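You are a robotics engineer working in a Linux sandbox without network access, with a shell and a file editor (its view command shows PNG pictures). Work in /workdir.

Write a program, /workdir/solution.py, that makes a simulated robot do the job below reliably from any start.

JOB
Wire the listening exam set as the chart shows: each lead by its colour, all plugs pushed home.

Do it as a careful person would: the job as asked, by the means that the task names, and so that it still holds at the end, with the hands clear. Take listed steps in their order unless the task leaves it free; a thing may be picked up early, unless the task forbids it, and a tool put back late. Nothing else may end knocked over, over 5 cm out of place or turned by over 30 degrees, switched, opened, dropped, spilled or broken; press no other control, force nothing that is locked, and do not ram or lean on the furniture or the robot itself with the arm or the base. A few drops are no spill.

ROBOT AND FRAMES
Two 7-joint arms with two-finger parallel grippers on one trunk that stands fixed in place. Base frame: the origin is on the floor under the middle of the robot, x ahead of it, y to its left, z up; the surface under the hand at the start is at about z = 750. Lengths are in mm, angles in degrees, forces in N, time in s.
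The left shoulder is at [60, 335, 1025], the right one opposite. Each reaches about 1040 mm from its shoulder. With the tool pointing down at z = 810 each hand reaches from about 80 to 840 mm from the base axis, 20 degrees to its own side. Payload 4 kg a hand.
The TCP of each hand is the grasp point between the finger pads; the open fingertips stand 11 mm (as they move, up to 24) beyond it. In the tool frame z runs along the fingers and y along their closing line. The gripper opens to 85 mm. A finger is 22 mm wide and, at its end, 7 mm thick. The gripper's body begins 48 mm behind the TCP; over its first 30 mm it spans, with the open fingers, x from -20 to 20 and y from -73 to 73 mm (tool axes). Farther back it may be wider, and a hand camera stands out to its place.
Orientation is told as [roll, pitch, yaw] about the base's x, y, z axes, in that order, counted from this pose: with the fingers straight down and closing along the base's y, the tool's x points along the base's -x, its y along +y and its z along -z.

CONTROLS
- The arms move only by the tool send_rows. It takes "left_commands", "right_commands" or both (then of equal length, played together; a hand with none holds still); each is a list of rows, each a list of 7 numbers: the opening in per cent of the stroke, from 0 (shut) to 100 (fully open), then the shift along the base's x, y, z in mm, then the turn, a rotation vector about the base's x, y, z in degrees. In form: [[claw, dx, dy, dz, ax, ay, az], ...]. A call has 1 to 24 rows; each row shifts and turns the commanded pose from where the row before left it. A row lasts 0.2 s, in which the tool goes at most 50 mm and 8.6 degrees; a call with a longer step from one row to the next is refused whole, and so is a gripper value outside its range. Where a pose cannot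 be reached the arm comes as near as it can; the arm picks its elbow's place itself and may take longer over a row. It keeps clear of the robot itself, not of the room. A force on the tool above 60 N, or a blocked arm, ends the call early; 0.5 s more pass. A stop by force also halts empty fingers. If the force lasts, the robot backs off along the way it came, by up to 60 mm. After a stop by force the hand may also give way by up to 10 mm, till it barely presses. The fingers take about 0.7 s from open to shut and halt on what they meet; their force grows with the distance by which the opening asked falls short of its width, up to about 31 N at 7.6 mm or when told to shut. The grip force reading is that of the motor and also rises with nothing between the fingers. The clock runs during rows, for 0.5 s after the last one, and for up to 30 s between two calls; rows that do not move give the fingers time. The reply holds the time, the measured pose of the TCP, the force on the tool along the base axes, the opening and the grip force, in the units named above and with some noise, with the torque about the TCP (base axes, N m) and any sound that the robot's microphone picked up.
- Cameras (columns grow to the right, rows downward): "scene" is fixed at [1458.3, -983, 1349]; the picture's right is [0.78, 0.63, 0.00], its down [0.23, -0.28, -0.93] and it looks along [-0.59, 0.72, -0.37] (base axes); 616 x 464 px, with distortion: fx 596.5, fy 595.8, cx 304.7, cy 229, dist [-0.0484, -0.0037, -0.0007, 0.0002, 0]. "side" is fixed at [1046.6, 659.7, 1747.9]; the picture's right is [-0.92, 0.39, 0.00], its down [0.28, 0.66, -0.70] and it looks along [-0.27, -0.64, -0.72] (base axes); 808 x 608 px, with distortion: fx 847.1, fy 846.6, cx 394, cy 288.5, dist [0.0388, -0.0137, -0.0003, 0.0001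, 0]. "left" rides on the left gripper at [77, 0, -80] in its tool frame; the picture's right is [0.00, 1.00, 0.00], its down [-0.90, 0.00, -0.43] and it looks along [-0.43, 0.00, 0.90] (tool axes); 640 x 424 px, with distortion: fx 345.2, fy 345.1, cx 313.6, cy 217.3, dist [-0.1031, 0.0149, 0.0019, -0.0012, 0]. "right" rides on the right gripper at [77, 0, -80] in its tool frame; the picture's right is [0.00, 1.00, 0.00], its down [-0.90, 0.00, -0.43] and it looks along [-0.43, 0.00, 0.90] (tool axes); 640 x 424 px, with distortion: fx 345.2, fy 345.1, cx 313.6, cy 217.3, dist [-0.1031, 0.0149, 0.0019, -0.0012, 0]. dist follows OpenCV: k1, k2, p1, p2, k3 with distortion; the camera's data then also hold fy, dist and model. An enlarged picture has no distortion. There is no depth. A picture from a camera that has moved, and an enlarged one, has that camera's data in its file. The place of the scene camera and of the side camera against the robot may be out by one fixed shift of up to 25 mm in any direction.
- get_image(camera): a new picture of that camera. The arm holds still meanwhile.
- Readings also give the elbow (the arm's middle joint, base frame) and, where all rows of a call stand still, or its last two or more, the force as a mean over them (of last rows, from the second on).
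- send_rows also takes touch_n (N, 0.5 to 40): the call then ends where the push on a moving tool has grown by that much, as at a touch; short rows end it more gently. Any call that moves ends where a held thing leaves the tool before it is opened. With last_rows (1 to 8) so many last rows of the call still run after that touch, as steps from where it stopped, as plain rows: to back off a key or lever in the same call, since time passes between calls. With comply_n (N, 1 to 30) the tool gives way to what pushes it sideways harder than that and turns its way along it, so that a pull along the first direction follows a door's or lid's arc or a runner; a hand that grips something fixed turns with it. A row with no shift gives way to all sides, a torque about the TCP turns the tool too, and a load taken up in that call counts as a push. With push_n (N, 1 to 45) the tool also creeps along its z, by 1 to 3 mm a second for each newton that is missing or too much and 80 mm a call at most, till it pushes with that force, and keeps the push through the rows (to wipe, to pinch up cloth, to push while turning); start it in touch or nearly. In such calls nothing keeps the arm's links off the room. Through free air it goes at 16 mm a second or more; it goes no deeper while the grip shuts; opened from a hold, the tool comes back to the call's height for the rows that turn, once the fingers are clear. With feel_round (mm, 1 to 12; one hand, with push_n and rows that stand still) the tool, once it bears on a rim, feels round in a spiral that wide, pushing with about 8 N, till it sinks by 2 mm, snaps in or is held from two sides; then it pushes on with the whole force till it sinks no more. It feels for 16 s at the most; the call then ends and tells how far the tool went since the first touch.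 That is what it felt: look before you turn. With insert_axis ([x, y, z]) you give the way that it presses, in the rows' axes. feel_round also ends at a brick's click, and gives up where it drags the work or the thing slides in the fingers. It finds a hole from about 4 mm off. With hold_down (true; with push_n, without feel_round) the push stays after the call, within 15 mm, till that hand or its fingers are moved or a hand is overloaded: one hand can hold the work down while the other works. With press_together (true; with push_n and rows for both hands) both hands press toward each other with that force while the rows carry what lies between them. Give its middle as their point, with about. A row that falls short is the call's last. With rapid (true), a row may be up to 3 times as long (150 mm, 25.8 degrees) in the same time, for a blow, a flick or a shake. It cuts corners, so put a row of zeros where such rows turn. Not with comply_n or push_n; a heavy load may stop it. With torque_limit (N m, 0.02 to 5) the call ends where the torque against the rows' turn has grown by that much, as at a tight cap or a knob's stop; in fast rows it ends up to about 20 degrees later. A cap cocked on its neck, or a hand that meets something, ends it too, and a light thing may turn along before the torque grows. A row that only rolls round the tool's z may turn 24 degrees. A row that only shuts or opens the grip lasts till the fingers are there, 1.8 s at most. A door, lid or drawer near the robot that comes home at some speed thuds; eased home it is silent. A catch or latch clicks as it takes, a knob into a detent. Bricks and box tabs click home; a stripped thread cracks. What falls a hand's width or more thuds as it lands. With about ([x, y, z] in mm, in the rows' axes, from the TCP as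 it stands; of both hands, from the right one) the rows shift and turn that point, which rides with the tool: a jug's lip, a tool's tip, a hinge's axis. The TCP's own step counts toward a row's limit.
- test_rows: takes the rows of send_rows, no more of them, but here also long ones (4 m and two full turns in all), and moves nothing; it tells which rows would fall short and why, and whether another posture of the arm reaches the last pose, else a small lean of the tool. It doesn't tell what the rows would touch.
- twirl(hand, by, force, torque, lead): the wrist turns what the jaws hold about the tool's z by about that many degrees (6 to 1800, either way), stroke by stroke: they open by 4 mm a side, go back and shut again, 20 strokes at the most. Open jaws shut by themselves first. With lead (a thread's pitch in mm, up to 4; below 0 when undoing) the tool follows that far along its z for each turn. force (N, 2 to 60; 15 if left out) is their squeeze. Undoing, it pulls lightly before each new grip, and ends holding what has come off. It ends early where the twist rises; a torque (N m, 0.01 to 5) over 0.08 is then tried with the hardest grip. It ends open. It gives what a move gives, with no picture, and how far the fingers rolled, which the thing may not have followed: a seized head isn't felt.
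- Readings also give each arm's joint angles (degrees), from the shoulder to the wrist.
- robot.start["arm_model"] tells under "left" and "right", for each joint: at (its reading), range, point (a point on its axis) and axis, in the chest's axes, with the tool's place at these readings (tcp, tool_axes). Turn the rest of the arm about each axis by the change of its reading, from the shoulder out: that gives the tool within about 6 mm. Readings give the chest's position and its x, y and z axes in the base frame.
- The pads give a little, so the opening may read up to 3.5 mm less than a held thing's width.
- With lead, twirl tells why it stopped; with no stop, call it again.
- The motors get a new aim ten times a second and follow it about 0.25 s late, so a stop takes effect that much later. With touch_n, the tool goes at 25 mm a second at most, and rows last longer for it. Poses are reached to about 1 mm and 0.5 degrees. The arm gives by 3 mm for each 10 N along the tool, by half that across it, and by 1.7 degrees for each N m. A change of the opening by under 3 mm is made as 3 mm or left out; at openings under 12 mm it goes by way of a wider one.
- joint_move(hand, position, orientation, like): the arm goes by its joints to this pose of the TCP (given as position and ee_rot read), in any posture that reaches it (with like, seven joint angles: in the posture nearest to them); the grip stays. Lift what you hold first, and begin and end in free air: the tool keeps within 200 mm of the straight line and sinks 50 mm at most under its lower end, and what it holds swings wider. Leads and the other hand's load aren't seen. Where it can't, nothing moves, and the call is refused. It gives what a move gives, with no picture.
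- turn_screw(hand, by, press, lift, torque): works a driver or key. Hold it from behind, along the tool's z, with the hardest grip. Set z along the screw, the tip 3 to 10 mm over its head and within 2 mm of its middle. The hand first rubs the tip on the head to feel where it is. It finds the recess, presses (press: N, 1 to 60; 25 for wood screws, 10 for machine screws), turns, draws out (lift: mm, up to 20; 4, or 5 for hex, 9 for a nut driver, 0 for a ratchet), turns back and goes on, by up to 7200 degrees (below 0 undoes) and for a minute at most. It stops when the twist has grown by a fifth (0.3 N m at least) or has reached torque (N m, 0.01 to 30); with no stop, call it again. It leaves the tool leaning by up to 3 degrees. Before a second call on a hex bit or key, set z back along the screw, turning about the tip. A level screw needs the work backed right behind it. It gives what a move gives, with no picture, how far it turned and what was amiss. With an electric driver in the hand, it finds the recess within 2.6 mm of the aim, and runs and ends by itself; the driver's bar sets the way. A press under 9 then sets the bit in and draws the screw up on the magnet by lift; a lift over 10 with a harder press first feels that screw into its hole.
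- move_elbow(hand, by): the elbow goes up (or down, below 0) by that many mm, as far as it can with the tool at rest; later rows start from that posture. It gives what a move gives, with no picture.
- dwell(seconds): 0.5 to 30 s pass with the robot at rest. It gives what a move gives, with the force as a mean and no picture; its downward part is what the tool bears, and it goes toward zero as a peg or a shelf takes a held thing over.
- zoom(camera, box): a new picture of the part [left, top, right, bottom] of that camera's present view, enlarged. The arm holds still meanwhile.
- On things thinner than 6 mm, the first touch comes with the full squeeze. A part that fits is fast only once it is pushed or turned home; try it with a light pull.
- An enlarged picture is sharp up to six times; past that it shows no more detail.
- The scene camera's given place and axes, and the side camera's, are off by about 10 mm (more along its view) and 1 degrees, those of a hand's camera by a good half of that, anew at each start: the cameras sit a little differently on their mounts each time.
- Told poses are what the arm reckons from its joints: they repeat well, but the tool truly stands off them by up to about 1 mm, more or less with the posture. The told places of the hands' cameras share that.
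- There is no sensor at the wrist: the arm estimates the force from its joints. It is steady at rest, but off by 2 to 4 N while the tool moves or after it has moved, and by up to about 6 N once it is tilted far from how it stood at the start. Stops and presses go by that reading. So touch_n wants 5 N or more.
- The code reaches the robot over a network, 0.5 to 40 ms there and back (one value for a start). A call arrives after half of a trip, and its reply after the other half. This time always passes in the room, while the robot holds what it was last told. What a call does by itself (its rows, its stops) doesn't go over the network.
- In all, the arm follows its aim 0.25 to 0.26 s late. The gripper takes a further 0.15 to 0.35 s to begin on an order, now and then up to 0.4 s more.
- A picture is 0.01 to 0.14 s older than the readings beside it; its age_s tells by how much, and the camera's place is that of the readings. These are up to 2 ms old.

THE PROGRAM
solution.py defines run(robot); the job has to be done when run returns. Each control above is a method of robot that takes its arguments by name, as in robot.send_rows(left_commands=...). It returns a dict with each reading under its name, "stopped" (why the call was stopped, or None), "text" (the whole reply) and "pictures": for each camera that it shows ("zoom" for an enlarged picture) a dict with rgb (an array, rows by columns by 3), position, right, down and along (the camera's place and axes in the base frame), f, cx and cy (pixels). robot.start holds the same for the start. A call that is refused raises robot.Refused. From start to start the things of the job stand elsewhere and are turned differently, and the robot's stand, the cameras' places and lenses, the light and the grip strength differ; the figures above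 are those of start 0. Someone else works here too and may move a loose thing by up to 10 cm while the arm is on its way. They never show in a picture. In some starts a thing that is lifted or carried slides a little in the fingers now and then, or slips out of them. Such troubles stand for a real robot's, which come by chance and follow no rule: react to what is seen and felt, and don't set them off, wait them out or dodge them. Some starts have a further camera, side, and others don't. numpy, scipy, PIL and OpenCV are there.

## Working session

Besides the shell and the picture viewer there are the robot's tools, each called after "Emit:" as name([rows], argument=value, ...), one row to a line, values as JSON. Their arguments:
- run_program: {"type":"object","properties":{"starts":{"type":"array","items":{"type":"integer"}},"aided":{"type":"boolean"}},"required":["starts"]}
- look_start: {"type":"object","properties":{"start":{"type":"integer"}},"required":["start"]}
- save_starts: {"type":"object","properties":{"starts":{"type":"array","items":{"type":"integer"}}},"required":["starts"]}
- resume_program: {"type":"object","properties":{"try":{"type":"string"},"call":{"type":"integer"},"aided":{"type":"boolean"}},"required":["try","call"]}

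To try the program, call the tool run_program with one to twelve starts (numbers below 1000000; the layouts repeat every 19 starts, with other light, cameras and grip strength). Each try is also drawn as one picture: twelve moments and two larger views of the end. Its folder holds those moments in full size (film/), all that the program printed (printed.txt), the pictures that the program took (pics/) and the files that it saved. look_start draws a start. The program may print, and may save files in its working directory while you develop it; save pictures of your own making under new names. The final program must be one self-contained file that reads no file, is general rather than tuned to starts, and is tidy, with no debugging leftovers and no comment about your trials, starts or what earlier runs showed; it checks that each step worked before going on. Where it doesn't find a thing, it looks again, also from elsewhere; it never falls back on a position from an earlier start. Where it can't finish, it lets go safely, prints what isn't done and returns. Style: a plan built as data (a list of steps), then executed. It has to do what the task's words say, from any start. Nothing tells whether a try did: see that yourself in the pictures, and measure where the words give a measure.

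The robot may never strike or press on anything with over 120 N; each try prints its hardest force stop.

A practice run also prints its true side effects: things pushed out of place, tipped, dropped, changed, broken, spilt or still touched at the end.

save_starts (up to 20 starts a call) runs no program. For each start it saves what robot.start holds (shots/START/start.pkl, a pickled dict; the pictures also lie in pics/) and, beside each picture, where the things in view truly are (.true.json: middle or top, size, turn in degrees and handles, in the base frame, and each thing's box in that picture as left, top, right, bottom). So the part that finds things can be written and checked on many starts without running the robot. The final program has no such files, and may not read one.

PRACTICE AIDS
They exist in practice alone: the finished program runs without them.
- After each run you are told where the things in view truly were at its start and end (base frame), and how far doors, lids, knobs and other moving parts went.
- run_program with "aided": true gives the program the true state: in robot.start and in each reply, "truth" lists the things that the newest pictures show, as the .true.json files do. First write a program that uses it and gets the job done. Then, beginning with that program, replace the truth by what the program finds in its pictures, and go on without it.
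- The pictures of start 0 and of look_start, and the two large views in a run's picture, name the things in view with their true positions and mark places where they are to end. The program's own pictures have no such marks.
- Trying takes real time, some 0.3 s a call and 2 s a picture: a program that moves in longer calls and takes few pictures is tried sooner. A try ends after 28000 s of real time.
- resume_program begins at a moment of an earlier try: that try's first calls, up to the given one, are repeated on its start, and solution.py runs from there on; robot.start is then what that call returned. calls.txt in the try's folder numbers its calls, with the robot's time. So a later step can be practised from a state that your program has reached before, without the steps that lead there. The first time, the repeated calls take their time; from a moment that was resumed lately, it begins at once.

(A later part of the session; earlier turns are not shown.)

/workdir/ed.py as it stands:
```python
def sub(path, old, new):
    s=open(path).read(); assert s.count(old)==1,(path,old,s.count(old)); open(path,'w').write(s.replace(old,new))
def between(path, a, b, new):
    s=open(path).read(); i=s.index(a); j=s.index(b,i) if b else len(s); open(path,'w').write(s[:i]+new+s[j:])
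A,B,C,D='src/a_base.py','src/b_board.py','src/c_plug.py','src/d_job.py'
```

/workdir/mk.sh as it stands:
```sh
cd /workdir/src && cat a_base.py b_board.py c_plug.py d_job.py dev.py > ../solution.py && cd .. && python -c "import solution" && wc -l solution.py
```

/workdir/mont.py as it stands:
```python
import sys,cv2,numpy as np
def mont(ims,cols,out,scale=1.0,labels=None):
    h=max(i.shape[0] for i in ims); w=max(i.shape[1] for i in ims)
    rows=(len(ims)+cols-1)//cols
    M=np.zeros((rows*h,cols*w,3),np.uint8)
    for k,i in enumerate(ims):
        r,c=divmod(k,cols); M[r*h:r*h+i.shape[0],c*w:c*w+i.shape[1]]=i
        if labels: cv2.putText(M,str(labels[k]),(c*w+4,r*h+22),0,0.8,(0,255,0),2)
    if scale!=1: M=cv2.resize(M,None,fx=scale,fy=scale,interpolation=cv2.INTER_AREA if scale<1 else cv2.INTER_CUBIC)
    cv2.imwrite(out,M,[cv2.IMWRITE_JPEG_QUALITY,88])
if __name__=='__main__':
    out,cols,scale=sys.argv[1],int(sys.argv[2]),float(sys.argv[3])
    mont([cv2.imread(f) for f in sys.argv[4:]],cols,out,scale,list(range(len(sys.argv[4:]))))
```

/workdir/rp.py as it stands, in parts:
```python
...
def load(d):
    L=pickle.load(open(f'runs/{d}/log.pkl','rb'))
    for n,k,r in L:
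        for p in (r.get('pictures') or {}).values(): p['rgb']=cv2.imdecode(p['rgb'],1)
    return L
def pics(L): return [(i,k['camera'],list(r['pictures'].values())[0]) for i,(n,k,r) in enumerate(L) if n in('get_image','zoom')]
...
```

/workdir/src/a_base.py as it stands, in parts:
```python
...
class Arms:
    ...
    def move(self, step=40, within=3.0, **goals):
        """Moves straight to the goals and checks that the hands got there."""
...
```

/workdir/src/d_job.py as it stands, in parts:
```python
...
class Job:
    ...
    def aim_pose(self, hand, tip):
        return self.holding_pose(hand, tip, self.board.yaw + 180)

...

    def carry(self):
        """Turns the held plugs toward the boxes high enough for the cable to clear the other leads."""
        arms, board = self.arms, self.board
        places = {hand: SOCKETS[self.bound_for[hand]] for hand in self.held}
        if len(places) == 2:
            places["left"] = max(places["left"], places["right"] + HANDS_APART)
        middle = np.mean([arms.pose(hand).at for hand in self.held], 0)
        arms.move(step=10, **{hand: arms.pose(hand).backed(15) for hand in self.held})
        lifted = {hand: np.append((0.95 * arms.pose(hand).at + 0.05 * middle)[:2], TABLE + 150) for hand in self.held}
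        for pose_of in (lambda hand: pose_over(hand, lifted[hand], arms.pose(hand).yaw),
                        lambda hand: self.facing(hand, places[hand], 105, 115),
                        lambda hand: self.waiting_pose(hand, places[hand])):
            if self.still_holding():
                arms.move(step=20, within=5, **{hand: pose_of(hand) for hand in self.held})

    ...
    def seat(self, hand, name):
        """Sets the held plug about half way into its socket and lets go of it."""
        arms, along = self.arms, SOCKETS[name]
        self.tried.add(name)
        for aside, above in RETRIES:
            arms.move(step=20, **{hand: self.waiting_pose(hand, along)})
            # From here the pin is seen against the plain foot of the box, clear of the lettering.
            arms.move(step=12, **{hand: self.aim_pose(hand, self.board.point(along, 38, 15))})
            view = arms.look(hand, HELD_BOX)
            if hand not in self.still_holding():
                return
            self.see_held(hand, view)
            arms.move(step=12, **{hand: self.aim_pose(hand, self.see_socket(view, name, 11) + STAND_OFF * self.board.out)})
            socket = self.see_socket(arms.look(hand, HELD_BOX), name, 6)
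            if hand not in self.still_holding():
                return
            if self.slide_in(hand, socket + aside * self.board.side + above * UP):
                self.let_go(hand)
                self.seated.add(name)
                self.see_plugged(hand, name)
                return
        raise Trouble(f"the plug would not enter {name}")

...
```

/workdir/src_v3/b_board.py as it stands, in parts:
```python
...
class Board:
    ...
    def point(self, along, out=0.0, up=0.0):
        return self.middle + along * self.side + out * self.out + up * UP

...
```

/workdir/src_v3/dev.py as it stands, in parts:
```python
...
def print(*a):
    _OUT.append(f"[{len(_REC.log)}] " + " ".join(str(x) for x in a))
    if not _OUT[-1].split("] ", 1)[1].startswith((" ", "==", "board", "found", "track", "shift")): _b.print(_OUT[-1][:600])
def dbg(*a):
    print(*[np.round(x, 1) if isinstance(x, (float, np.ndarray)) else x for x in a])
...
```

```bash
cd /workdir; cat src/b_board.py src/c_plug.py
```

```text
# ----------------------------------------------------------------------- pictures and the board

class View:
    """A hand camera's picture; its place is corrected by the latest calibration."""

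    def __init__(self, hand, picture, camera_error):
        self.hand, self.picture, self.camera_error = hand, picture, camera_error
        self.rgb = np.asarray(picture["rgb"], np.float32)

    def frame(self, error=None):
        """The camera's place and, as rows, its right, down and along."""
        error = self.camera_error[self.hand] if error is None else error
        axes = np.array([self.picture[key] for key in ("right", "down", "along")], float)
        turn = cv2.Rodrigues(np.radians(error[3:]))[0]
        return np.array(self.picture["position"], float) + error[:3] @ axes, turn.T @ axes

    @property
    def eye(self):
        return self.frame()[0]

    def local(self, points):
        eye, axes = self.frame()
        return (points - eye) @ axes.T

    def pixel_size(self, point):
        return abs(self.local(point)[2]) / self.picture["f"]

    def project(self, points):
        local, picture = self.local(points), self.picture
        depth = np.maximum(local[..., 2], 1e-3)
        x, y = np.clip(local[..., 0] / depth, -1.5, 1.5), np.clip(local[..., 1] / depth, -1.5, 1.5)
        k1, k2, p1, p2 = picture.get("dist", (0, 0, 0, 0))[:4]
        r2 = x * x + y * y
        gain = 1 + k1 * r2 + k2 * r2 * r2
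        return np.stack([
            (x * gain + 2 * p1 * x * y + p2 * (r2 + 2 * x * x)) * picture["f"] + picture["cx"],
            (y * gain + 2 * p2 * x * y + p1 * (r2 + 2 * y * y)) * picture.get("fy", picture["f"]) + picture["cy"],
        ], -1).astype(np.float32)

    def shows(self, points, margin=2):
        pixels = self.project(points)
        return ((pixels > margin) & (pixels < np.array(self.rgb.shape[1::-1]) - 1 - margin)).all(-1)

    def sample(self, points):
        """The colours at a two-dimensional grid of points."""
        return cv2.remap(self.rgb, self.project(points), None, cv2.INTER_LINEAR, borderMode=cv2.BORDER_REPLICATE)

    def at_height(self, point, height):
        """Where the line of sight to a point meets that height."""
        ray = point - self.eye
        return self.eye + ray * (height - self.eye[2]) / ray[2]


@dataclass
class Board:
    """The board with the boxes: the middle of its row of sockets, and the way that they face."""
    middle: np.ndarray
    yaw: float

    @property
    def out(self):
        return heading(self.yaw)

    @property
    def side(self):
        return heading(self.yaw + 90)

    def point(self, along, out=0.0, up=0.0):
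        return self.middle + along * self.side + out * self.out + up * UP

    def socket(self, name):
        return self.point(SOCKETS[name])

    def along_of(self, point):
        return (point - self.middle) @ self.side

    def out_of(self, point):
        return (point - self.middle) @ self.out

    def shoved(self, along, distance):
        """The board after that place on it has moved outward by a distance."""
        middle = distance / (1 + (along / GYRATION) ** 2)
        return Board(self.middle + middle * self.out, self.yaw - np.degrees(middle * along / GYRATION ** 2))


def socket_likeness(view, centre, yaw, half_width, half_height, ring, scale):
    """How much each point of an upright patch looks like a socket: a dark hole or, on black, a light ring."""
    rim = int(7 * scale)
    across, down = np.meshgrid(np.arange(-int(half_width * scale) - rim, int(half_width * scale) + rim + 1),
                               np.arange(-int(half_height * scale) - rim, int(half_height * scale) + rim + 1))
    points = centre + (across[..., None] * heading(yaw + 90) - down[..., None] * UP) / scale
    radius = np.hypot(*np.mgrid[-rim:rim + 1, -rim:rim + 1]) / scale
    shape = np.clip(0.5 + (0.4 - abs(radius - 4.35) if ring else radius - 4.1) * scale, 0, 1)
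    blur = max(0.7 * view.pixel_size(centre), 0.25) * scale
    slant = max(abs(unit(view.eye - centre) @ heading(yaw)), 0.3)
    pattern = cv2.GaussianBlur(shape.astype(np.float32), (0, 0), blur, sigmaY=blur / slant)
    likeness = cv2.matchTemplate(view.sample(points).mean(2), pattern, cv2.TM_CCOEFF_NORMED)
    points = points[rim:-rim, rim:-rim]
    return likeness * view.shows(points, 6), points


def sight_socket(view, board, name, play):
    """The point on the boxes' fronts where the picture shows this socket's rim, or None."""
    centre = board.socket(name)
    if not view.shows(centre, -10) or unit(view.eye - centre) @ board.out < 0.3:
        return None
    angles = np.linspace(0, 2 * np.pi, 24, endpoint=False)[:, None]
    spokes = np.cos(angles) * board.side + np.sin(angles) * UP
    span = max(0.9, 2.2 * view.pixel_size(centre))
    for reach in (play, 0.8):
        steps = np.linspace(-reach, reach, 17 if reach < 1 else int(5 * reach) + 1)
        tried = (centre + steps[:, None, None] * board.side + steps[:, None] * UP).reshape(-1, 1, 3)
        hole, rim, around = (view.sample(tried + (4.35 + shift) * spokes).mean(2) for shift in (-span, 0, span))
        step = rim - (np.maximum(hole, around) if name.startswith("AMPLIFIER") else hole)
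        contrast = step / (rim + hole + 10)
        scores = (np.tanh(contrast / (0.1 if name.startswith("AMPLIFIER") else 0.25)) * view.shows(tried + 4.35 * spokes)).mean(1)
        centre = tried[scores.argmax(), 0]
    return centre if scores.max() > 0.45 else None


def search_board(views):
    """Finds the row of sockets anywhere in the pictures, or returns None."""
    marks = []
    for view in views:
        for distance in np.arange(60.0, 400, 25):
            centre = np.array([view.eye[0] - distance, view.eye[1], SOCKET_HEIGHT])
            for ring in (False, True):
                likeness, points = socket_likeness(view, centre, 0, 380, 22, ring, 2)
                peaks = (likeness == cv2.dilate(likeness, np.ones((15, 15)))) & (likeness > (0.55 if ring else 0.75))
                marks += [(*view.at_height(point, SOCKET_HEIGHT)[:2], ring, score)
                          for point, score in zip(points[peaks], likeness[peaks])]
    if not marks:
        return None
    marks = np.array(marks)
    places = np.array(list(SOCKETS.values()))
    alike = marks[:, 2] == np.array([[name.startswith("AMPLIFIER")] for name in SOCKETS])
    best, board = 3.5, None
    for yaw in np.arange(-25, 25.1, 0.5):
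        middles = marks[:, :2] - places[:, None, None] * heading(yaw + 90)[:2]
        tried = middles[alike & (marks[:, 2] == 0)]
        gaps = np.linalg.norm(middles - tried[:, None, None], axis=-1)
        scores = (np.exp(-(gaps / 12) ** 2) * alike * marks[:, 3]).max(2).sum(1)
        if len(scores) and scores.max() > best:
            best, board = scores.max(), Board(np.append(tried[scores.argmax()], SOCKET_HEIGHT), yaw)
    return board


def sightings(views, board, names, play):
    """The sockets that the pictures show: (view, name, line of sight in the camera's axes)."""
    found = [(view, name, sight_socket(view, board, name, play)) for view in views for name in names]
    return [(view, name, unit(view.local(point))) for view, name, point in found if point is not None]


def sighting_errors(seen, board, camera_error=None):
    errors = []
    for view, name, ray in seen:
        eye, axes = view.frame(camera_error)
        errors.append(np.cross(axes @ (board.socket(name) - eye), ray))
    return np.array(errors).reshape(-1, 3)


def calibrate(views, board):
    """Fits one camera's mounting error and the board's place to the sockets in its pictures."""
    def residuals(x):
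        priors = [(x[2] - SOCKET_HEIGHT) * 0.5, *(x[4:] * np.repeat([0.06, 0.5], 3))]
        return np.append(sighting_errors(seen, Board(x[:3], x[3]), x[4:]), priors)

    hand, camera_error = views[0].hand, views[0].camera_error
    for play in (15, 8, 3):
        seen = sightings(views, board, SOCKETS, play)
        guess = [*board.middle, board.yaw, *camera_error[hand]]
        fit = least_squares(residuals, guess, loss="cauchy", f_scale=play / 6).x
        board, camera_error[hand] = Board(fit[:3], fit[3]), fit[4:]
    if np.sum(np.linalg.norm(sighting_errors(seen, board), axis=1) < 1) < 12:
        raise Trouble(f"the {hand} camera saw too few sockets")
    return board


def track_board(views, board, names, play):
    """The board's place after a small shift, from the free sockets that the pictures show."""
    def shifted(x):
        return Board(board.middle + [x[0], x[1], 0], board.yaw + x[2])

    seen = sightings(views, board, names, play)
    fit = least_squares(lambda x: np.append(sighting_errors(seen, shifted(x)), x * [0.05, 0.05, 0.3]),
                        np.zeros(3), loss="soft_l1").x
    errors = np.linalg.norm(sighting_errors(seen, shifted(fit)), axis=1)
    return shifted(fit), {name for (_, name, _), error in zip(seen, errors) if error < 2.5}


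# ------------------------------------------------------------------------------------ the plugs

# Log ratios of red and of blue to green on the coloured barrels.
TINTS = {"red": (1.0, -0.04), "yellow": (0.13, -0.98), "green": (-0.55, -0.44), "blue": (-0.42, 0.51)}
PLUG_SEEN = 0.49


@dataclass
class Plug:
    """The middle of a barrel's front face, the pin's direction and bare length, and how well a picture agrees."""
    front: np.ndarray
    axis: np.ndarray
    bare: float = PIN
    score: float = 0.0

    def point(self, ahead):
        return self.front + ahead * self.axis

    def shifted(self, shift):
        return replace(self, front=self.front + shift)

    @property
    def middle(self):
        return self.point(-BARREL / 2)

    @property
    def yaw(self):
        return bearing(self.axis)

    @property
    def rise(self):
        return np.degrees(np.arcsin(self.axis[2]))


def plug_shape():
    """Points of a plug's outline: place along it, radius, angle round it, and -1, 0, 1 for rear, side, front."""
    sides = [(ahead, BARREL_RADIUS) for ahead in np.linspace(-27, -2, 7)]
    sides += [(ahead, PIN_RADIUS) for ahead in np.linspace(8, 27, 5)]
    sides += [(-33, 3.6), (-36, 3.25), (-39, 2.9)]
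    shape = [(ahead, radius, angle, 0) for ahead, radius in sides for angle in (0, 180)]
    shape += [(0, BARREL_RADIUS, angle, 1) for angle in (30, 45, 60, 80, 100, 120, 135, 150)]
    shape += [(PIN - 1.7, PIN_RADIUS, angle, 1) for angle in (55, 80, 100, 125)]
    shape += [(1 - BARREL, BARREL_RADIUS, angle, -1) for angle in (30, 45, 135, 150)]
    shape += [(-BARREL, 3.95, angle, 1) for angle in (50, 75, 105, 130)]
    shape += [(-BARREL - BOOT, 2.0, angle, 1) for angle in (60, 90, 120)]
    return np.array(shape).T


PLUG_SHAPE = plug_shape()


def outlines(view, fronts, axes):
    """For many plugs at once: the points of the outline that the camera sees, and the normals there."""
    ahead, radius, angle, end = (row[:, None] for row in PLUG_SHAPE)
    axes = axes[:, None]
    centres = fronts[:, None] + ahead * axes
    sight = unit(centres - view.eye)
    slant = (sight * axes).sum(-1, keepdims=True)
    across = unit(np.cross(axes, sight))
    cos, sin = np.cos(np.radians(angle)), np.sin(np.radians(angle))
    points = centres + radius * (cos * across - end * sin * np.sign(slant) * unit(sight - slant * axes))
    return points, unit(cos * (abs(slant) + 1e-3) * across + end * sin * unit(axes - slant * sight))


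def outline_scores(view, fronts, axes, span, bare=PIN):
    """From 0 to 1: how much of each plug's outline lies on edges in the picture."""
    points, normals = outlines(view, fronts, axes)
    span = max(span, 0.8 * view.pixel_size(fronts.mean(0)))
    inner, outer = view.sample(points - span * normals), view.sample(points + span * normals)
    contrast = np.linalg.norm(inner - outer, axis=-1) / (np.linalg.norm(inner + outer, axis=-1) + 40)
    weights = (1 + 0.6 * abs(PLUG_SHAPE[3])) * (PLUG_SHAPE[0] <= bare)
    return np.average(contrast / (contrast + 0.12) * view.shows(points), 1, weights)


def fit_plug(view, guess, along=3.0, across=2.0, up=2.0, yaw=6.0, pitch=3.0, upright=UP):
    """Fits a plug's outline to a picture; the numbers say how far off the guess may be."""
    random = np.random.default_rng(0)
    side = unit(np.cross(upright, guess.axis))
    frame = np.array([guess.axis, side, np.cross(guess.axis, side)])
    doubt = np.array([along, across, up, yaw, pitch])

    def plugs(changes):
        changes = changes * doubt
        axes = unit(guess.axis + np.tan(np.radians(np.clip(changes[:, 3:], -70, 70))) @ frame[1:])
        return guess.middle + changes[:, :3] @ frame + axes * BARREL / 2, axes

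    mean, spread = np.zeros(5), np.eye(5)
    for span in np.geomspace(1.8, 0.15, 16):
        changes = random.multivariate_normal(mean, spread, 400, method="cholesky")
        scores = outline_scores(view, *plugs(changes), span, guess.bare)
        best = changes[np.argsort(0.002 * (changes ** 2).sum(1) - scores)[:40]]
        mean, spread = best.mean(0), 0.25 * spread + np.cov(best.T) + 1e-6 * np.eye(5)
    fronts, axes = plugs(mean[None])
    return Plug(fronts[0], axes[0], guess.bare, float(outline_scores(view, fronts, axes, 0.6, guess.bare)[0]))


def shade(view, rgb):
    """Colours as tint and lightness, against the picture's colour cast and its brightest parts."""
    whole, logs = np.log(view.rgb[::4, ::4].reshape(-1, 3) + 4), np.log(rgb + 4)
    cast = np.median(whole - whole[:, 1:2], axis=0)
    return (logs - logs[..., 1:2] - cast)[..., ::2], logs.mean(-1) - np.percentile(whole.mean(1), 97)


def has_tint(view, rgb, colour):
    """Which of these colours from a picture could be a barrel of that colour; white and grey are alike here."""
    tint, light = shade(view, rgb)
    if colour not in TINTS:
        return (np.linalg.norm(tint, axis=-1) < 0.17) & (light > -0.9)
    model = np.array(TINTS[colour])
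    strength = tint @ model / (model @ model)
    return (strength > 0.6) & (np.linalg.norm(tint - strength[..., None] * model, axis=-1) < 0.22 * strength)


def colours_along(view, plug, places, radius):
    toward = unit(view.eye - plug.front)
    near = unit(toward - (toward @ plug.axis) * plug.axis)
    return view.sample(np.array([[plug.point(ahead) + radius * near for ahead in places]]))[0]


def barrel_colour(view, plug):
    return np.median(colours_along(view, plug, np.linspace(-26, -4, 12), BARREL_RADIUS), axis=0)


def looks_right(view, plug, colour):
    """Whether a fitted plug is clear, has that tint, and has a black boot between its barrel and its cable."""
    barrel = barrel_colour(view, plug)
    boot = colours_along(view, plug, (-35, -37, -38.5), 3).max(1).min()
    cable = colours_along(view, plug, (-42, -44, -46), 2).max()
    return plug.score > PLUG_SEEN and bool(has_tint(view, barrel, colour)) and boot < 0.55 * min(barrel.max(), cable)


def white_or_grey(view, plug):
    """The white barrels are lighter and warmer than the grey ones."""
    (red, blue), light = shade(view, barrel_colour(view, plug))
    return "white" if light - 4 * (blue - red) > -0.23 else "grey"


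def spot_plugs(view, colour, height=LYING_HEIGHT):
    """The plugs of that tint that lie flat in a picture, the clearest first."""
    steps = np.arange(-300, 300, 2.0)
    grid = np.stack([*np.meshgrid(view.eye[0] + steps, view.eye[1] + steps, indexing="ij"),
                     np.full((len(steps),) * 2, height)], -1)
    rgb = view.sample(grid)
    light = rgb.max(-1)
    core = cv2.erode((has_tint(view, rgb, colour) & view.shows(grid, 8)).astype(np.uint8), np.ones((3, 3))) > 0
    fronts, axes = [], []
    for yaw in range(0, 360, 8):
        def at(image, ahead):
            return np.roll(image, np.round(-ahead * heading(yaw)[:2] / 2).astype(int), (0, 1))
        boot = np.minimum(at(light, -19), at(light, -23)) < 0.5 * light
        fronts.append(grid[core & at(core, 8) & at(core, -8) & boot] + heading(yaw) * BARREL / 2)
        axes.append(np.tile(heading(yaw), (len(fronts[-1]), 1)))
    fronts, axes = np.concatenate(fronts), np.concatenate(axes)
    scores = np.concatenate([[]] + [outline_scores(view, fronts[i:i + 4000], axes[i:i + 4000], 2.0)
                                    for i in range(0, len(fronts), 4000)])
    found = []
    for _ in range(8):
        if not (scores > 0.3).any():
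            break
        best = scores.argmax()
        plug = fit_plug(view, Plug(fronts[best], axes[best]))
        scores[(np.linalg.norm(fronts - fronts[best], axis=1) < 14) & (axes @ axes[best] > 0)] = 0
        if looks_right(view, plug, colour):
            found.append(plug)
    return distinct(found)


def distinct(plugs, apart=12):
    """The clearest sighting of each plug."""
    kept = []
    for plug in sorted(plugs, key=lambda plug: -plug.score):
        if all(length(plug.middle - other.middle) > apart for other in kept):
            kept.append(plug)
    return kept
```

View /workdir/start0/pics/000_scene.png

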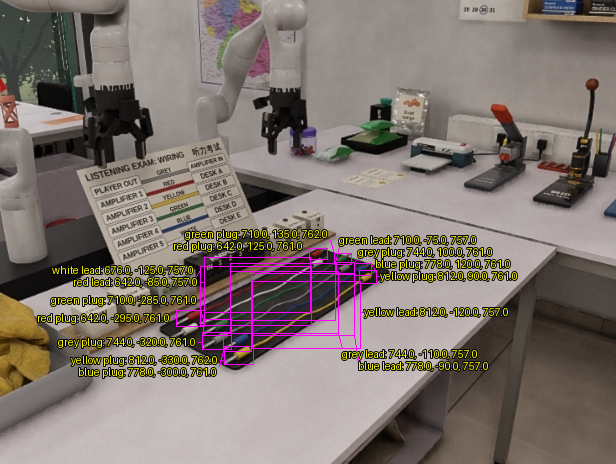

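View /workdir/start0/pics/000_side.png

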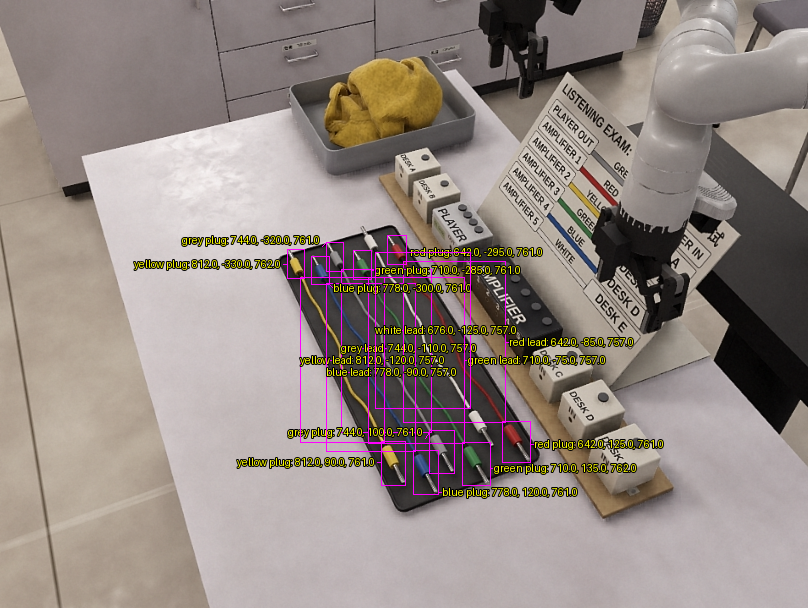

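```bash
cd /workdir; cat sp.py; cat rp.py | head -40; ls runs | tail -20; ls shots | head -50; python - <<'E'
import pickle,glob
r=sorted(glob.glob('runs/017_*'))
print(r)
log=pickle.load(open(r[0]+'/log.pkl','rb'))
for i,(n,k,v) in enumerate(log[:60]):
    if n in('get_image','zoom'): print(i,n,k,v['left_position'],v['right_position'])
E
```

```text
import sys
from rp import *
ims=[];lab=[]
for a in sys.argv[3:]:
    d,ii=a.split(':'); L=load(d)
    for i in map(int,ii.split(',')):
        while L[i][0] not in('get_image','zoom'): i-=1
        ims.append(list(L[i][2]['pictures'].values())[0]['rgb'][...,::-1]); lab.append(f'{d[9:]} {i} {L[i][1]["camera"]}')
mont(ims,int(sys.argv[1]),'view/a.jpg',float(sys.argv[2]),lab)
import pickle,cv2,numpy as np,glob,os,types
from mont import mont
np.set_printoptions(precision=2,suppress=True,linewidth=200)
def core(*parts):
    m=types.ModuleType('core'); import sys; sys.modules['core']=m
    exec(compile(''.join(open('src/'+p+'.py').read() for p in parts),'core','exec'),m.__dict__); return m
def load(d):
    L=pickle.load(open(f'runs/{d}/log.pkl','rb'))
    for n,k,r in L:
        for p in (r.get('pictures') or {}).values(): p['rgb']=cv2.imdecode(p['rgb'],1)
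    return L
def pics(L): return [(i,k['camera'],list(r['pictures'].values())[0]) for i,(n,k,r) in enumerate(L) if n in('get_image','zoom')]
def truth_plugs(T):
    out=[]; red=sorted([t['centre'] for t in T if t['name']=='red plug'],key=lambda c:c[1]); d=np.array(red[1])-red[0]; d[2]=0; d/=np.linalg.norm(d)
    for t in T:
        if t['name'].endswith('lead'):
            c=np.array(t['centre'],float); c[2]=761; col=t['name'].split()[0]
            ps=sorted([np.array(u['centre'],float) for u in T if u['name']==col+' plug'],key=lambda c:c[1])
            if len(ps)<2: ps=[c-210*d,c+210*d]
            out+=[(col,ps[0]-5*d,-d),(col,ps[1]+5*d,d)]
    return out
from scipy.spatial.transform import Rotation as _R
def tool(r,h):
    return np.array(r[h+'_position'],float), _R.from_euler('xyz',r[h+'_ee_rot'],degrees=True).as_matrix()*[-1,1,-1]
def fixed_pics(L):
    out=[]; last=None
    for i,(n,k,r) in enumerate(L):
        if 'left_position' in r: last=r
        if n in('get_image','zoom'):
            h=k['camera']; p=dict(list(r['pictures'].values())[0]); at,ax=tool(last,h)
            p['told']=np.array(p['position']); p['position']=at+ax@[77,0,-80]; out.append((i,h,p,last,k.get('box')))
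    return out
011_start23
012_start23
013_start23
014_start23
015_start39
015_start42
015_start43
015_start44
016_start45
016_start46
016_start47
016_start48
016_start49
016_start50
017_start46
017_start57
017_start59
017_start60
017_start61
017_start62
0
1
10
11
12
13
14
15
16
17
18
2
3
4
5
6
7
8
9
['runs/017_start46', 'runs/017_start57', 'runs/017_start59', 'runs/017_start60', 'runs/017_start61', 'runs/017_start62']Traceback (most recent call last):
  File "<stdin>", line 6, in <module>
KeyError: 'left_position'
```

```bash
cd /workdir; python - <<'E'
from rp import *
L=load('017_start61')
P=pics(L)
print([(i,h) for i,h,p in P[:24]])
ims=[p['rgb'][...,::-1] for i,h,p in P[:6]]
mont(ims,3,'view/a.jpg',0.9,[f'{i} {h}' for i,h,p in P[:6]])
E
```

```text
[(6, 'left'), (7, 'right'), (10, 'left'), (11, 'right'), (14, 'left'), (15, 'right'), (18, 'left'), (19, 'right'), (22, 'left'), (23, 'right'), (26, 'left'), (27, 'right'), (30, 'left'), (31, 'right'), (34, 'left'), (35, 'right'), (38, 'left'), (39, 'right'), (44, 'right'), (45, 'left'), (57, 'right'), (60, 'right'), (76, 'right'), (83, 'left')]
```

View /workdir/view/a.jpg

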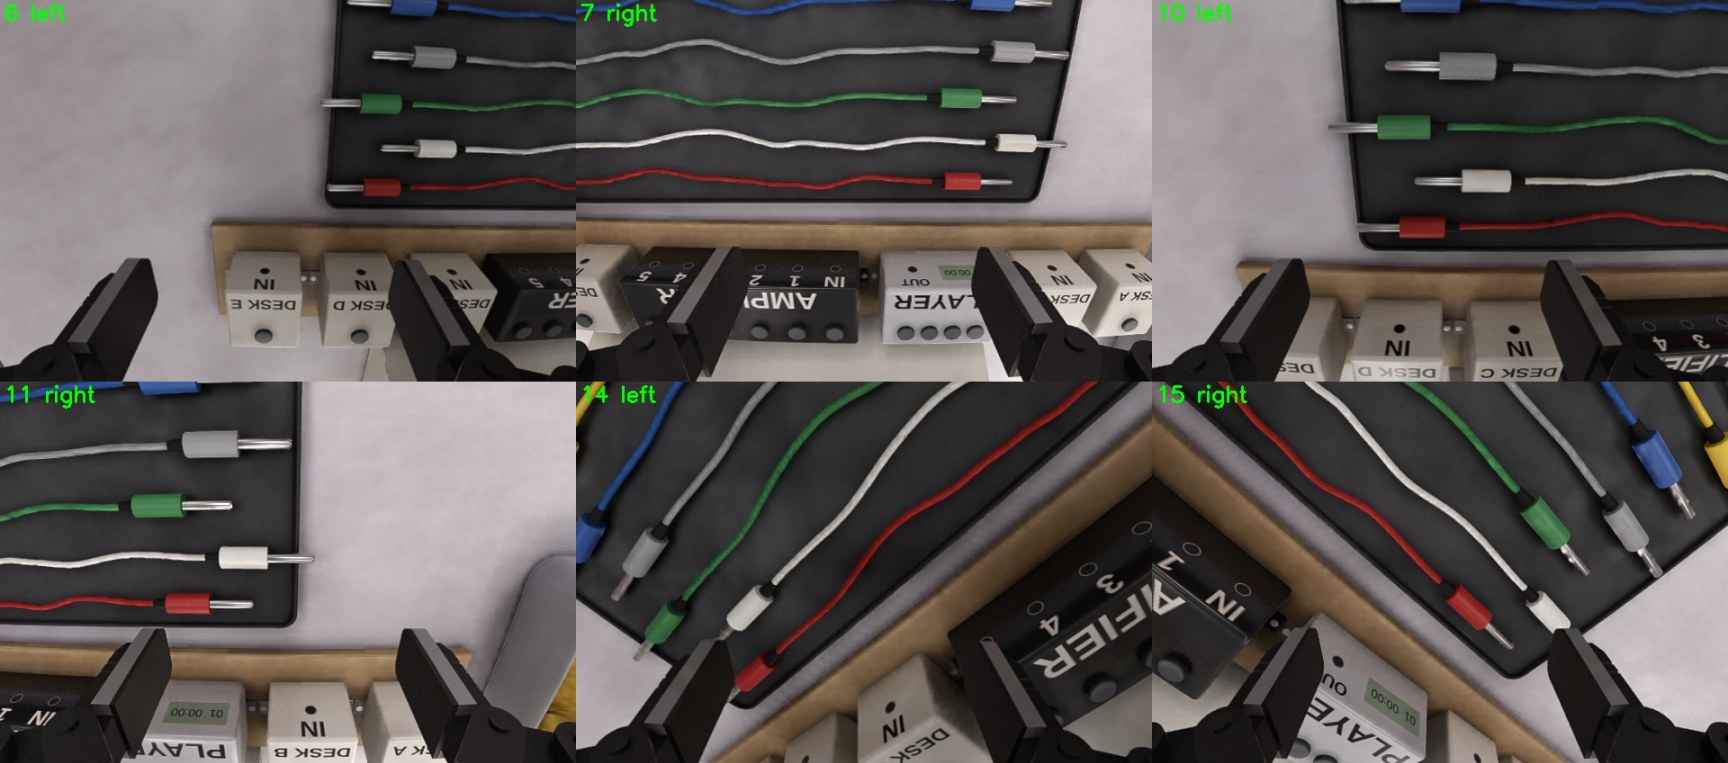

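```bash
cd /workdir; ls shots/4 shots/4/pics; python - <<'E'
from rp import *
import json
ims=[];lab=[]
for s in range(19):
    S=pickle.load(open(f'shots/{s}/start.pkl','rb'))
    p=S['pictures']['scene']
    ims.append(np.asarray(p['rgb'])[...,::-1]); lab.append(f"{s} {np.round(p['position']).tolist()}")
mont(ims,5,'view/a.jpg',0.62,lab)
print(open('shots/4/pics/'+[f for f in os.listdir('shots/4/pics') if 'scene' in f and 'true' in f][0]).read()[:1500])
E
```

```text
shots/4:
pics
start.pkl

shots/4/pics:
000_left.json
000_left.png
000_left.true.json
000_right.json
000_right.png
000_right.true.json
000_scene.json
000_scene.png
000_scene.true.json
000_side.json
000_side.png
000_side.true.json
{"time_s": 0.0, "things": [{"name": "grey lead", "centre": [794.0, -110.0, 757.0], "corners": [[794.0, 67.0, 761.0], [794.0, 67.0, 761.0], [794.0, -287.0, 761.0], [794.0, -287.0, 761.0]], "top_z": 761.0, "box": [237, 272, 369, 344]}, {"name": "grey plug", "centre": [794.0, -320.0, 761.0], "size": [14.0, 14.0, 70.0], "yaw": -178.0, "tilt": 90, "foot_top_z": [754.0, 768.0], "box": [200, 343, 238, 365]}, {"name": "grey plug", "centre": [794.0, 100.0, 761.0], "size": [14.0, 14.0, 70.0], "yaw": -2.0, "tilt": 90, "foot_top_z": [754.0, 768.0], "box": [369, 260, 389, 274]}, {"name": "red lead", "centre": [692.0, -85.0, 757.0], "corners": [[692.0, 92.0, 761.0], [692.0, 92.0, 761.0], [692.0, -262.0, 761.0], [692.0, -262.0, 761.0]], "top_z": 761.0, "box": [210, 254, 339, 316]}, {"name": "red plug", "centre": [692.0, -295.0, 761.0], "size": [14.0, 14.0, 70.0], "yaw": -4.0, "tilt": 90, "foot_top_z": [754.0, 768.0], "box": [175, 313, 211, 332]}, {"name": "red plug", "centre": [692.0, 125.0, 761.0], "size": [14.0, 14.0, 70.0], "yaw": -108.0, "tilt": 91, "foot_top_z": [754.0, 769.0], "box": [337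, 244, 358, 256]}, {"name": "yellow lead", "centre": [862.0, -120.0, 757.0], "corners": [[862.0, 57.0, 761.0], [862.0, 57.0, 761.0], [862.0, -297.0, 761.0], [862.0, -297.0, 761.0]], "top_z": 761.0, "box": [260, 283, 395, 365]}, {"name": "yellow plug", "centre": [862.0, -330.0, 762.0], "size": [14.0, 14.0, 70.0], "yaw": -95.0, "tilt": 91, "foot_top_z": [754.0, 769.0], "box": [222, 363, 261, 388]}, {"na
```

View /workdir/view/a.jpg

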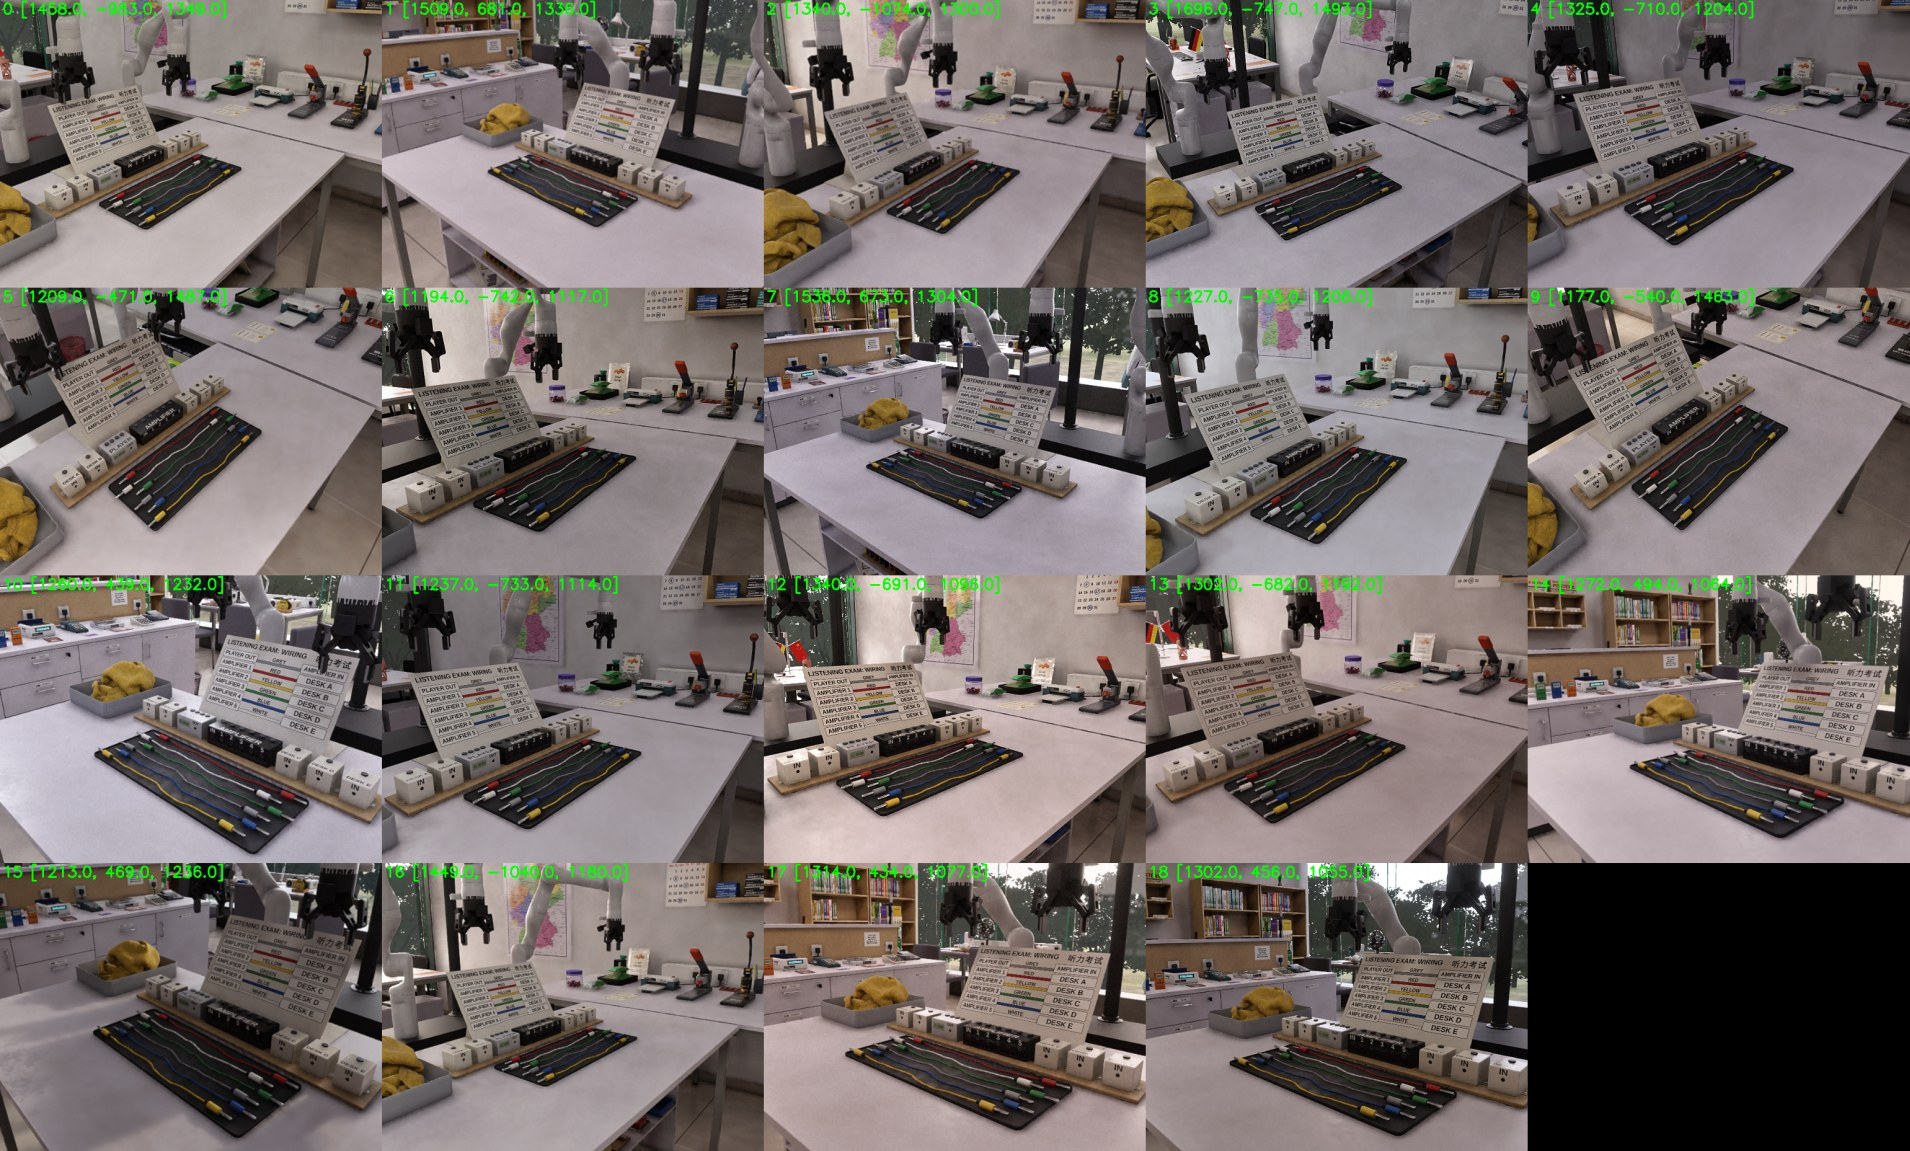

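```bash
cd /workdir; ls runs/017_start61 runs/017_start61/film; for s in 46 57 59 60 61 62; do echo $s; grep -m1 "board" runs/017_start$s/dbg.txt | cut -c1-260; grep "track" runs/017_start$s/dbg.txt | cut -c1-100 | sed -n '1p;$p'; grep -m1 found runs/017_start$s/dbg.txt | cut -c1-200; done
```

```text
runs/017_start61:
calls.txt
dbg.txt
film
film.png
log.pkl
pics
printed.txt
solution.py

runs/017_start61/film:
00_0s.png
01_41s.png
02_100s.png
03_126s.png
04_174s.png
05_243s.png
06_336s.png
07_462s.png
08_635s.png
09_743s.png
10_868s.png
11_983s.png
46
[4] == find the board 17.4
[40] track [628.2   0.6 791. ] -0.0 8 set()
[755] track [628.2   0.5 791. ] -0.1 2 set()
[36] found {'grey': [(794, -226, 759, -90, 0.71), (794, 206, 764, 91, 0.67)], 'red': [(691, -200, 761, -90, 0.69), (693, 230, 764, 91, 0.67)], 'yellow': [(861, 196, 765, 90, 0.7), (861, -234, 763, -90
57
[4] == find the board 17.1
[40] track [ 569.9 -110.9  790.9] 0.0 9 set()
[721] track [ 569.9 -110.6  790.9] 0.0 2 set()
[36] found {'grey': [(744, -324, 763, -90, 0.75), (744, 105, 764, 91, 0.72)], 'red': [(642, -300, 761, -90, 0.71), (643, 129, 763, 90, 0.66)], 'yellow': [(811, 95, 766, 91, 0.74), (811, -334, 763, -89
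59
[4] == find the board 16.5
[40] track [ 569.  -110.   790.9] 0.6 9 set()
[727] track [ 568.9 -110.4  790.9] 0.5 2 set()
[36] found {'grey': [(745, -326, 761, -90, 0.73), (744, 106, 763, 90, 0.71)], 'red': [(643, -300, 762, -90, 0.69), (642, 131, 763, 90, 0.68)], 'yellow': [(811, 96, 763, 89, 0.74), (812, -335, 763, -90
60
[4] == find the board 17.1
[40] track [620.  -49.2 791. ] 0.6 9 set()
[763] track [619.4 -49.7 791. ] 0.6 2 set()
[36] found {'grey': [(798, -277, 763, -90, 0.73), (795, 153, 764, 90, 0.72)], 'red': [(696, -253, 761, -90, 0.69), (694, 178, 764, 91, 0.69)], 'yellow': [(862, 144, 765, 91, 0.75), (866, -287, 763, -9
61
[4] == find the board 17.0
[40] track [ 623.9 -119.3  791. ] -0.5 8 set()
[771] track [ 624.  -119.7  791. ] -0.3 2 set()
[36] found {'grey': [(794, -325, 761, -91, 0.75), (793, 105, 763, 90, 0.71)], 'red': [(692, -299, 763, -90, 0.7), (691, 129, 763, 90, 0.67)], 'yellow': [(860, 95, 763, 89, 0.73), (861, -334, 764, -90,
62
[4] == find the board 17.0
[40] track [626.5   0.2 791. ] 0.3 9 set()
[748] track [625.9   0.1 791. ] 0.5 2 set()
[36] found {'grey': [(795, -225, 762, -90, 0.72), (793, 205, 763, 90, 0.68)], 'red': [(692, -200, 760, -90, 0.71), (692, 229, 763, 91, 0.67)], 'yellow': [(862, -235, 763, -89, 0.73), (860, 195, 763, 9
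```

```bash
cd /workdir; python - <<'E'
from rp import *
ims=[];lab=[]
for s in (57,61,46):
    f=sorted(glob.glob(f'runs/017_start{s}/film/*.png'))
    a,b=cv2.imread(f[0]),cv2.imread(f[1]); print(a.shape,f[1])
    ims+=[a,b,np.clip(cv2.absdiff(a,b).astype(int)*3,0,255).astype(np.uint8)]; lab+=[f'{s} t0',f[1][-8:],'diff']
mont(ims,3,'view/a.jpg',0.9,lab)
E
```

```text
(400, 640, 3) runs/017_start57/film/01_44s.png
(400, 640, 3) runs/017_start61/film/01_41s.png
(400, 640, 3) runs/017_start46/film/01_40s.png
```

View /workdir/view/a.jpg

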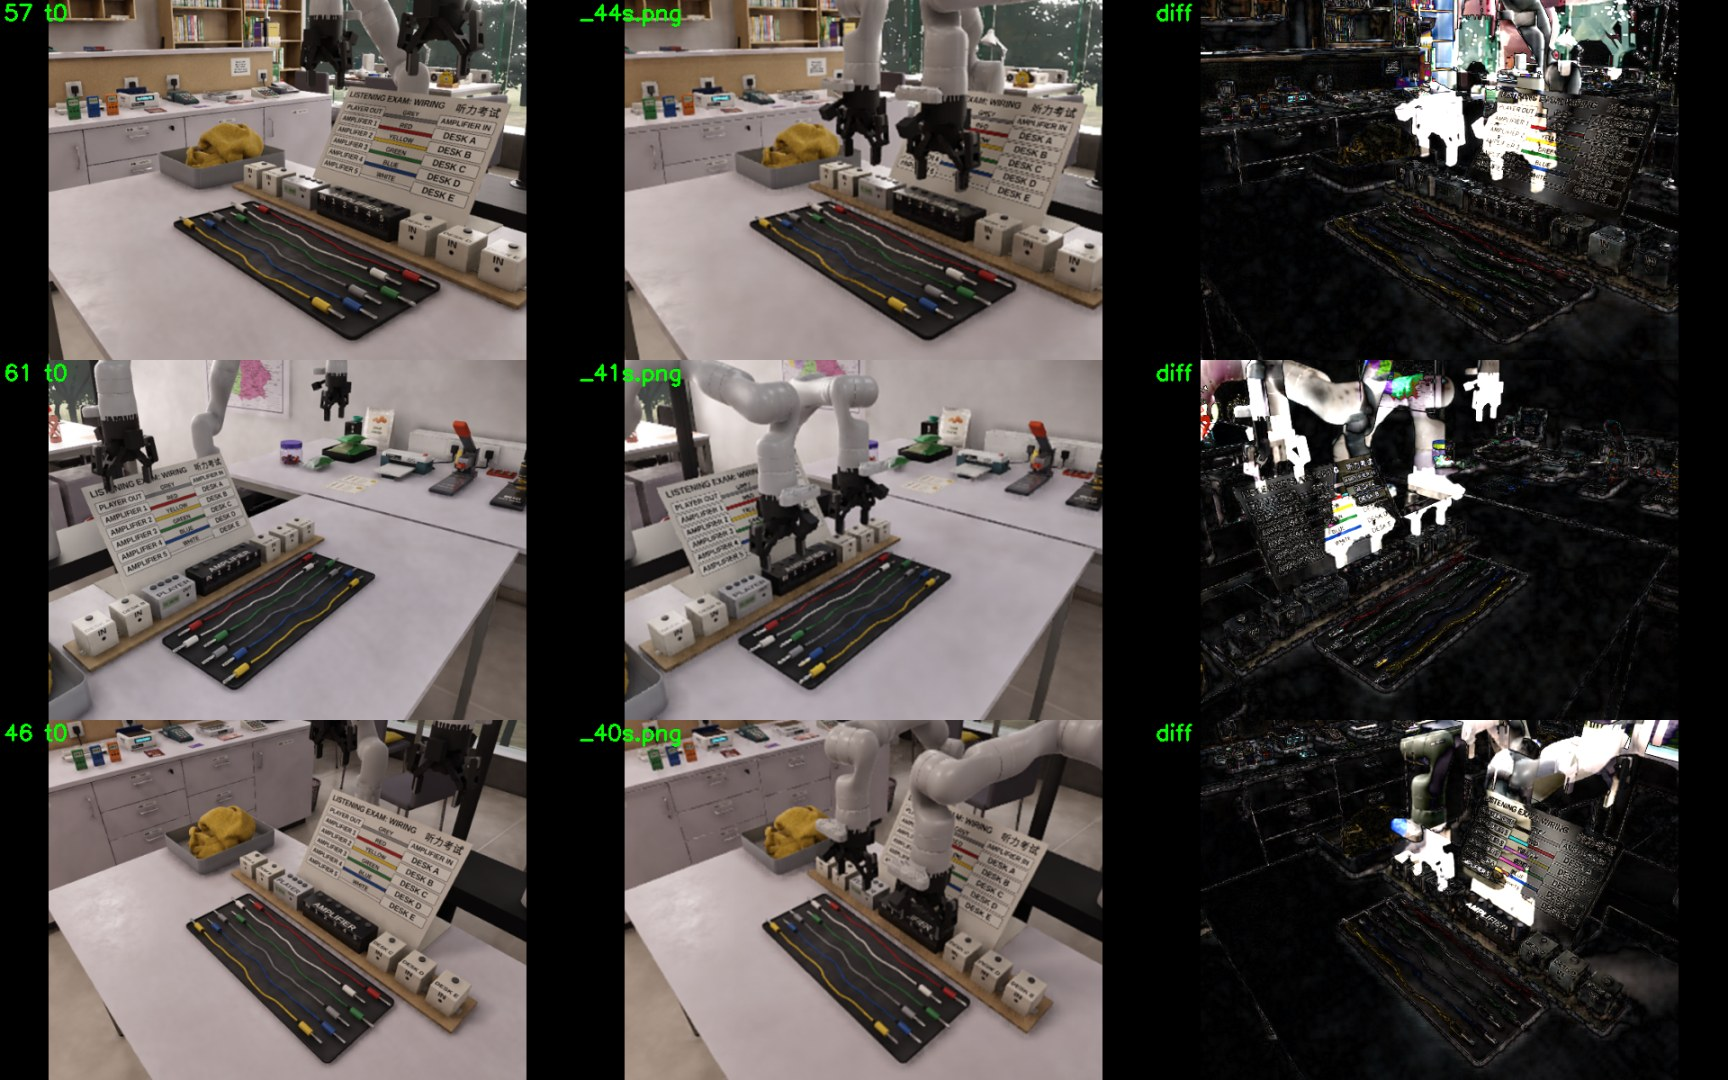

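```bash
cd /workdir; cp -r src src_v4; python - <<'E'
from ed import *
sub(D,'''    def carry(self):''','''    def peering_pose(self, hand, along):
        """From here the pin is seen against the plain foot of the box, clear of the lettering."""
        with suppress(Trouble):
            return self.aim_pose(hand, self.board.point(along, 38, 15))
        return self.aim_pose(hand, self.board.point(along, 26, 6))

    def carry(self):''')
sub(D,'''            # From here the pin is seen against the plain foot of the box, clear of the lettering.
            arms.move(step=12, **{hand: self.aim_pose(hand, self.board.point(along, 38, 15))})
''','''            arms.move(step=12, **{hand: self.peering_pose(hand, along)})
''')
E
cat > strip.py <<'E'
import re,ast,sys
src=''.join(open(f'src/{p}.py').read() for p in ('a_base','b_board','c_plug','d_job'))
out=[l for l in src.split('\n') if not l.rstrip().endswith('# dev') and not l.lstrip().startswith('dbg(')]
text='\n'.join(out).rstrip()+'\n'
assert 'dbg' not in text and '_tb' not in text
ast.parse(text)
open(sys.argv[1],'w').write(text)
print(len(out),'lines; longest',max(map(len,out)),'; over 120:',sum(len(l)>120 for l in out))
E
python strip.py /tmp/final.py; python -m pyflakes /tmp/final.py 2>&1 | head; sh mk.sh
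```

```text
1234 lines; longest 160 ; over 120: 17
python3.13: No module named pyflakes
1279 solution.py
```

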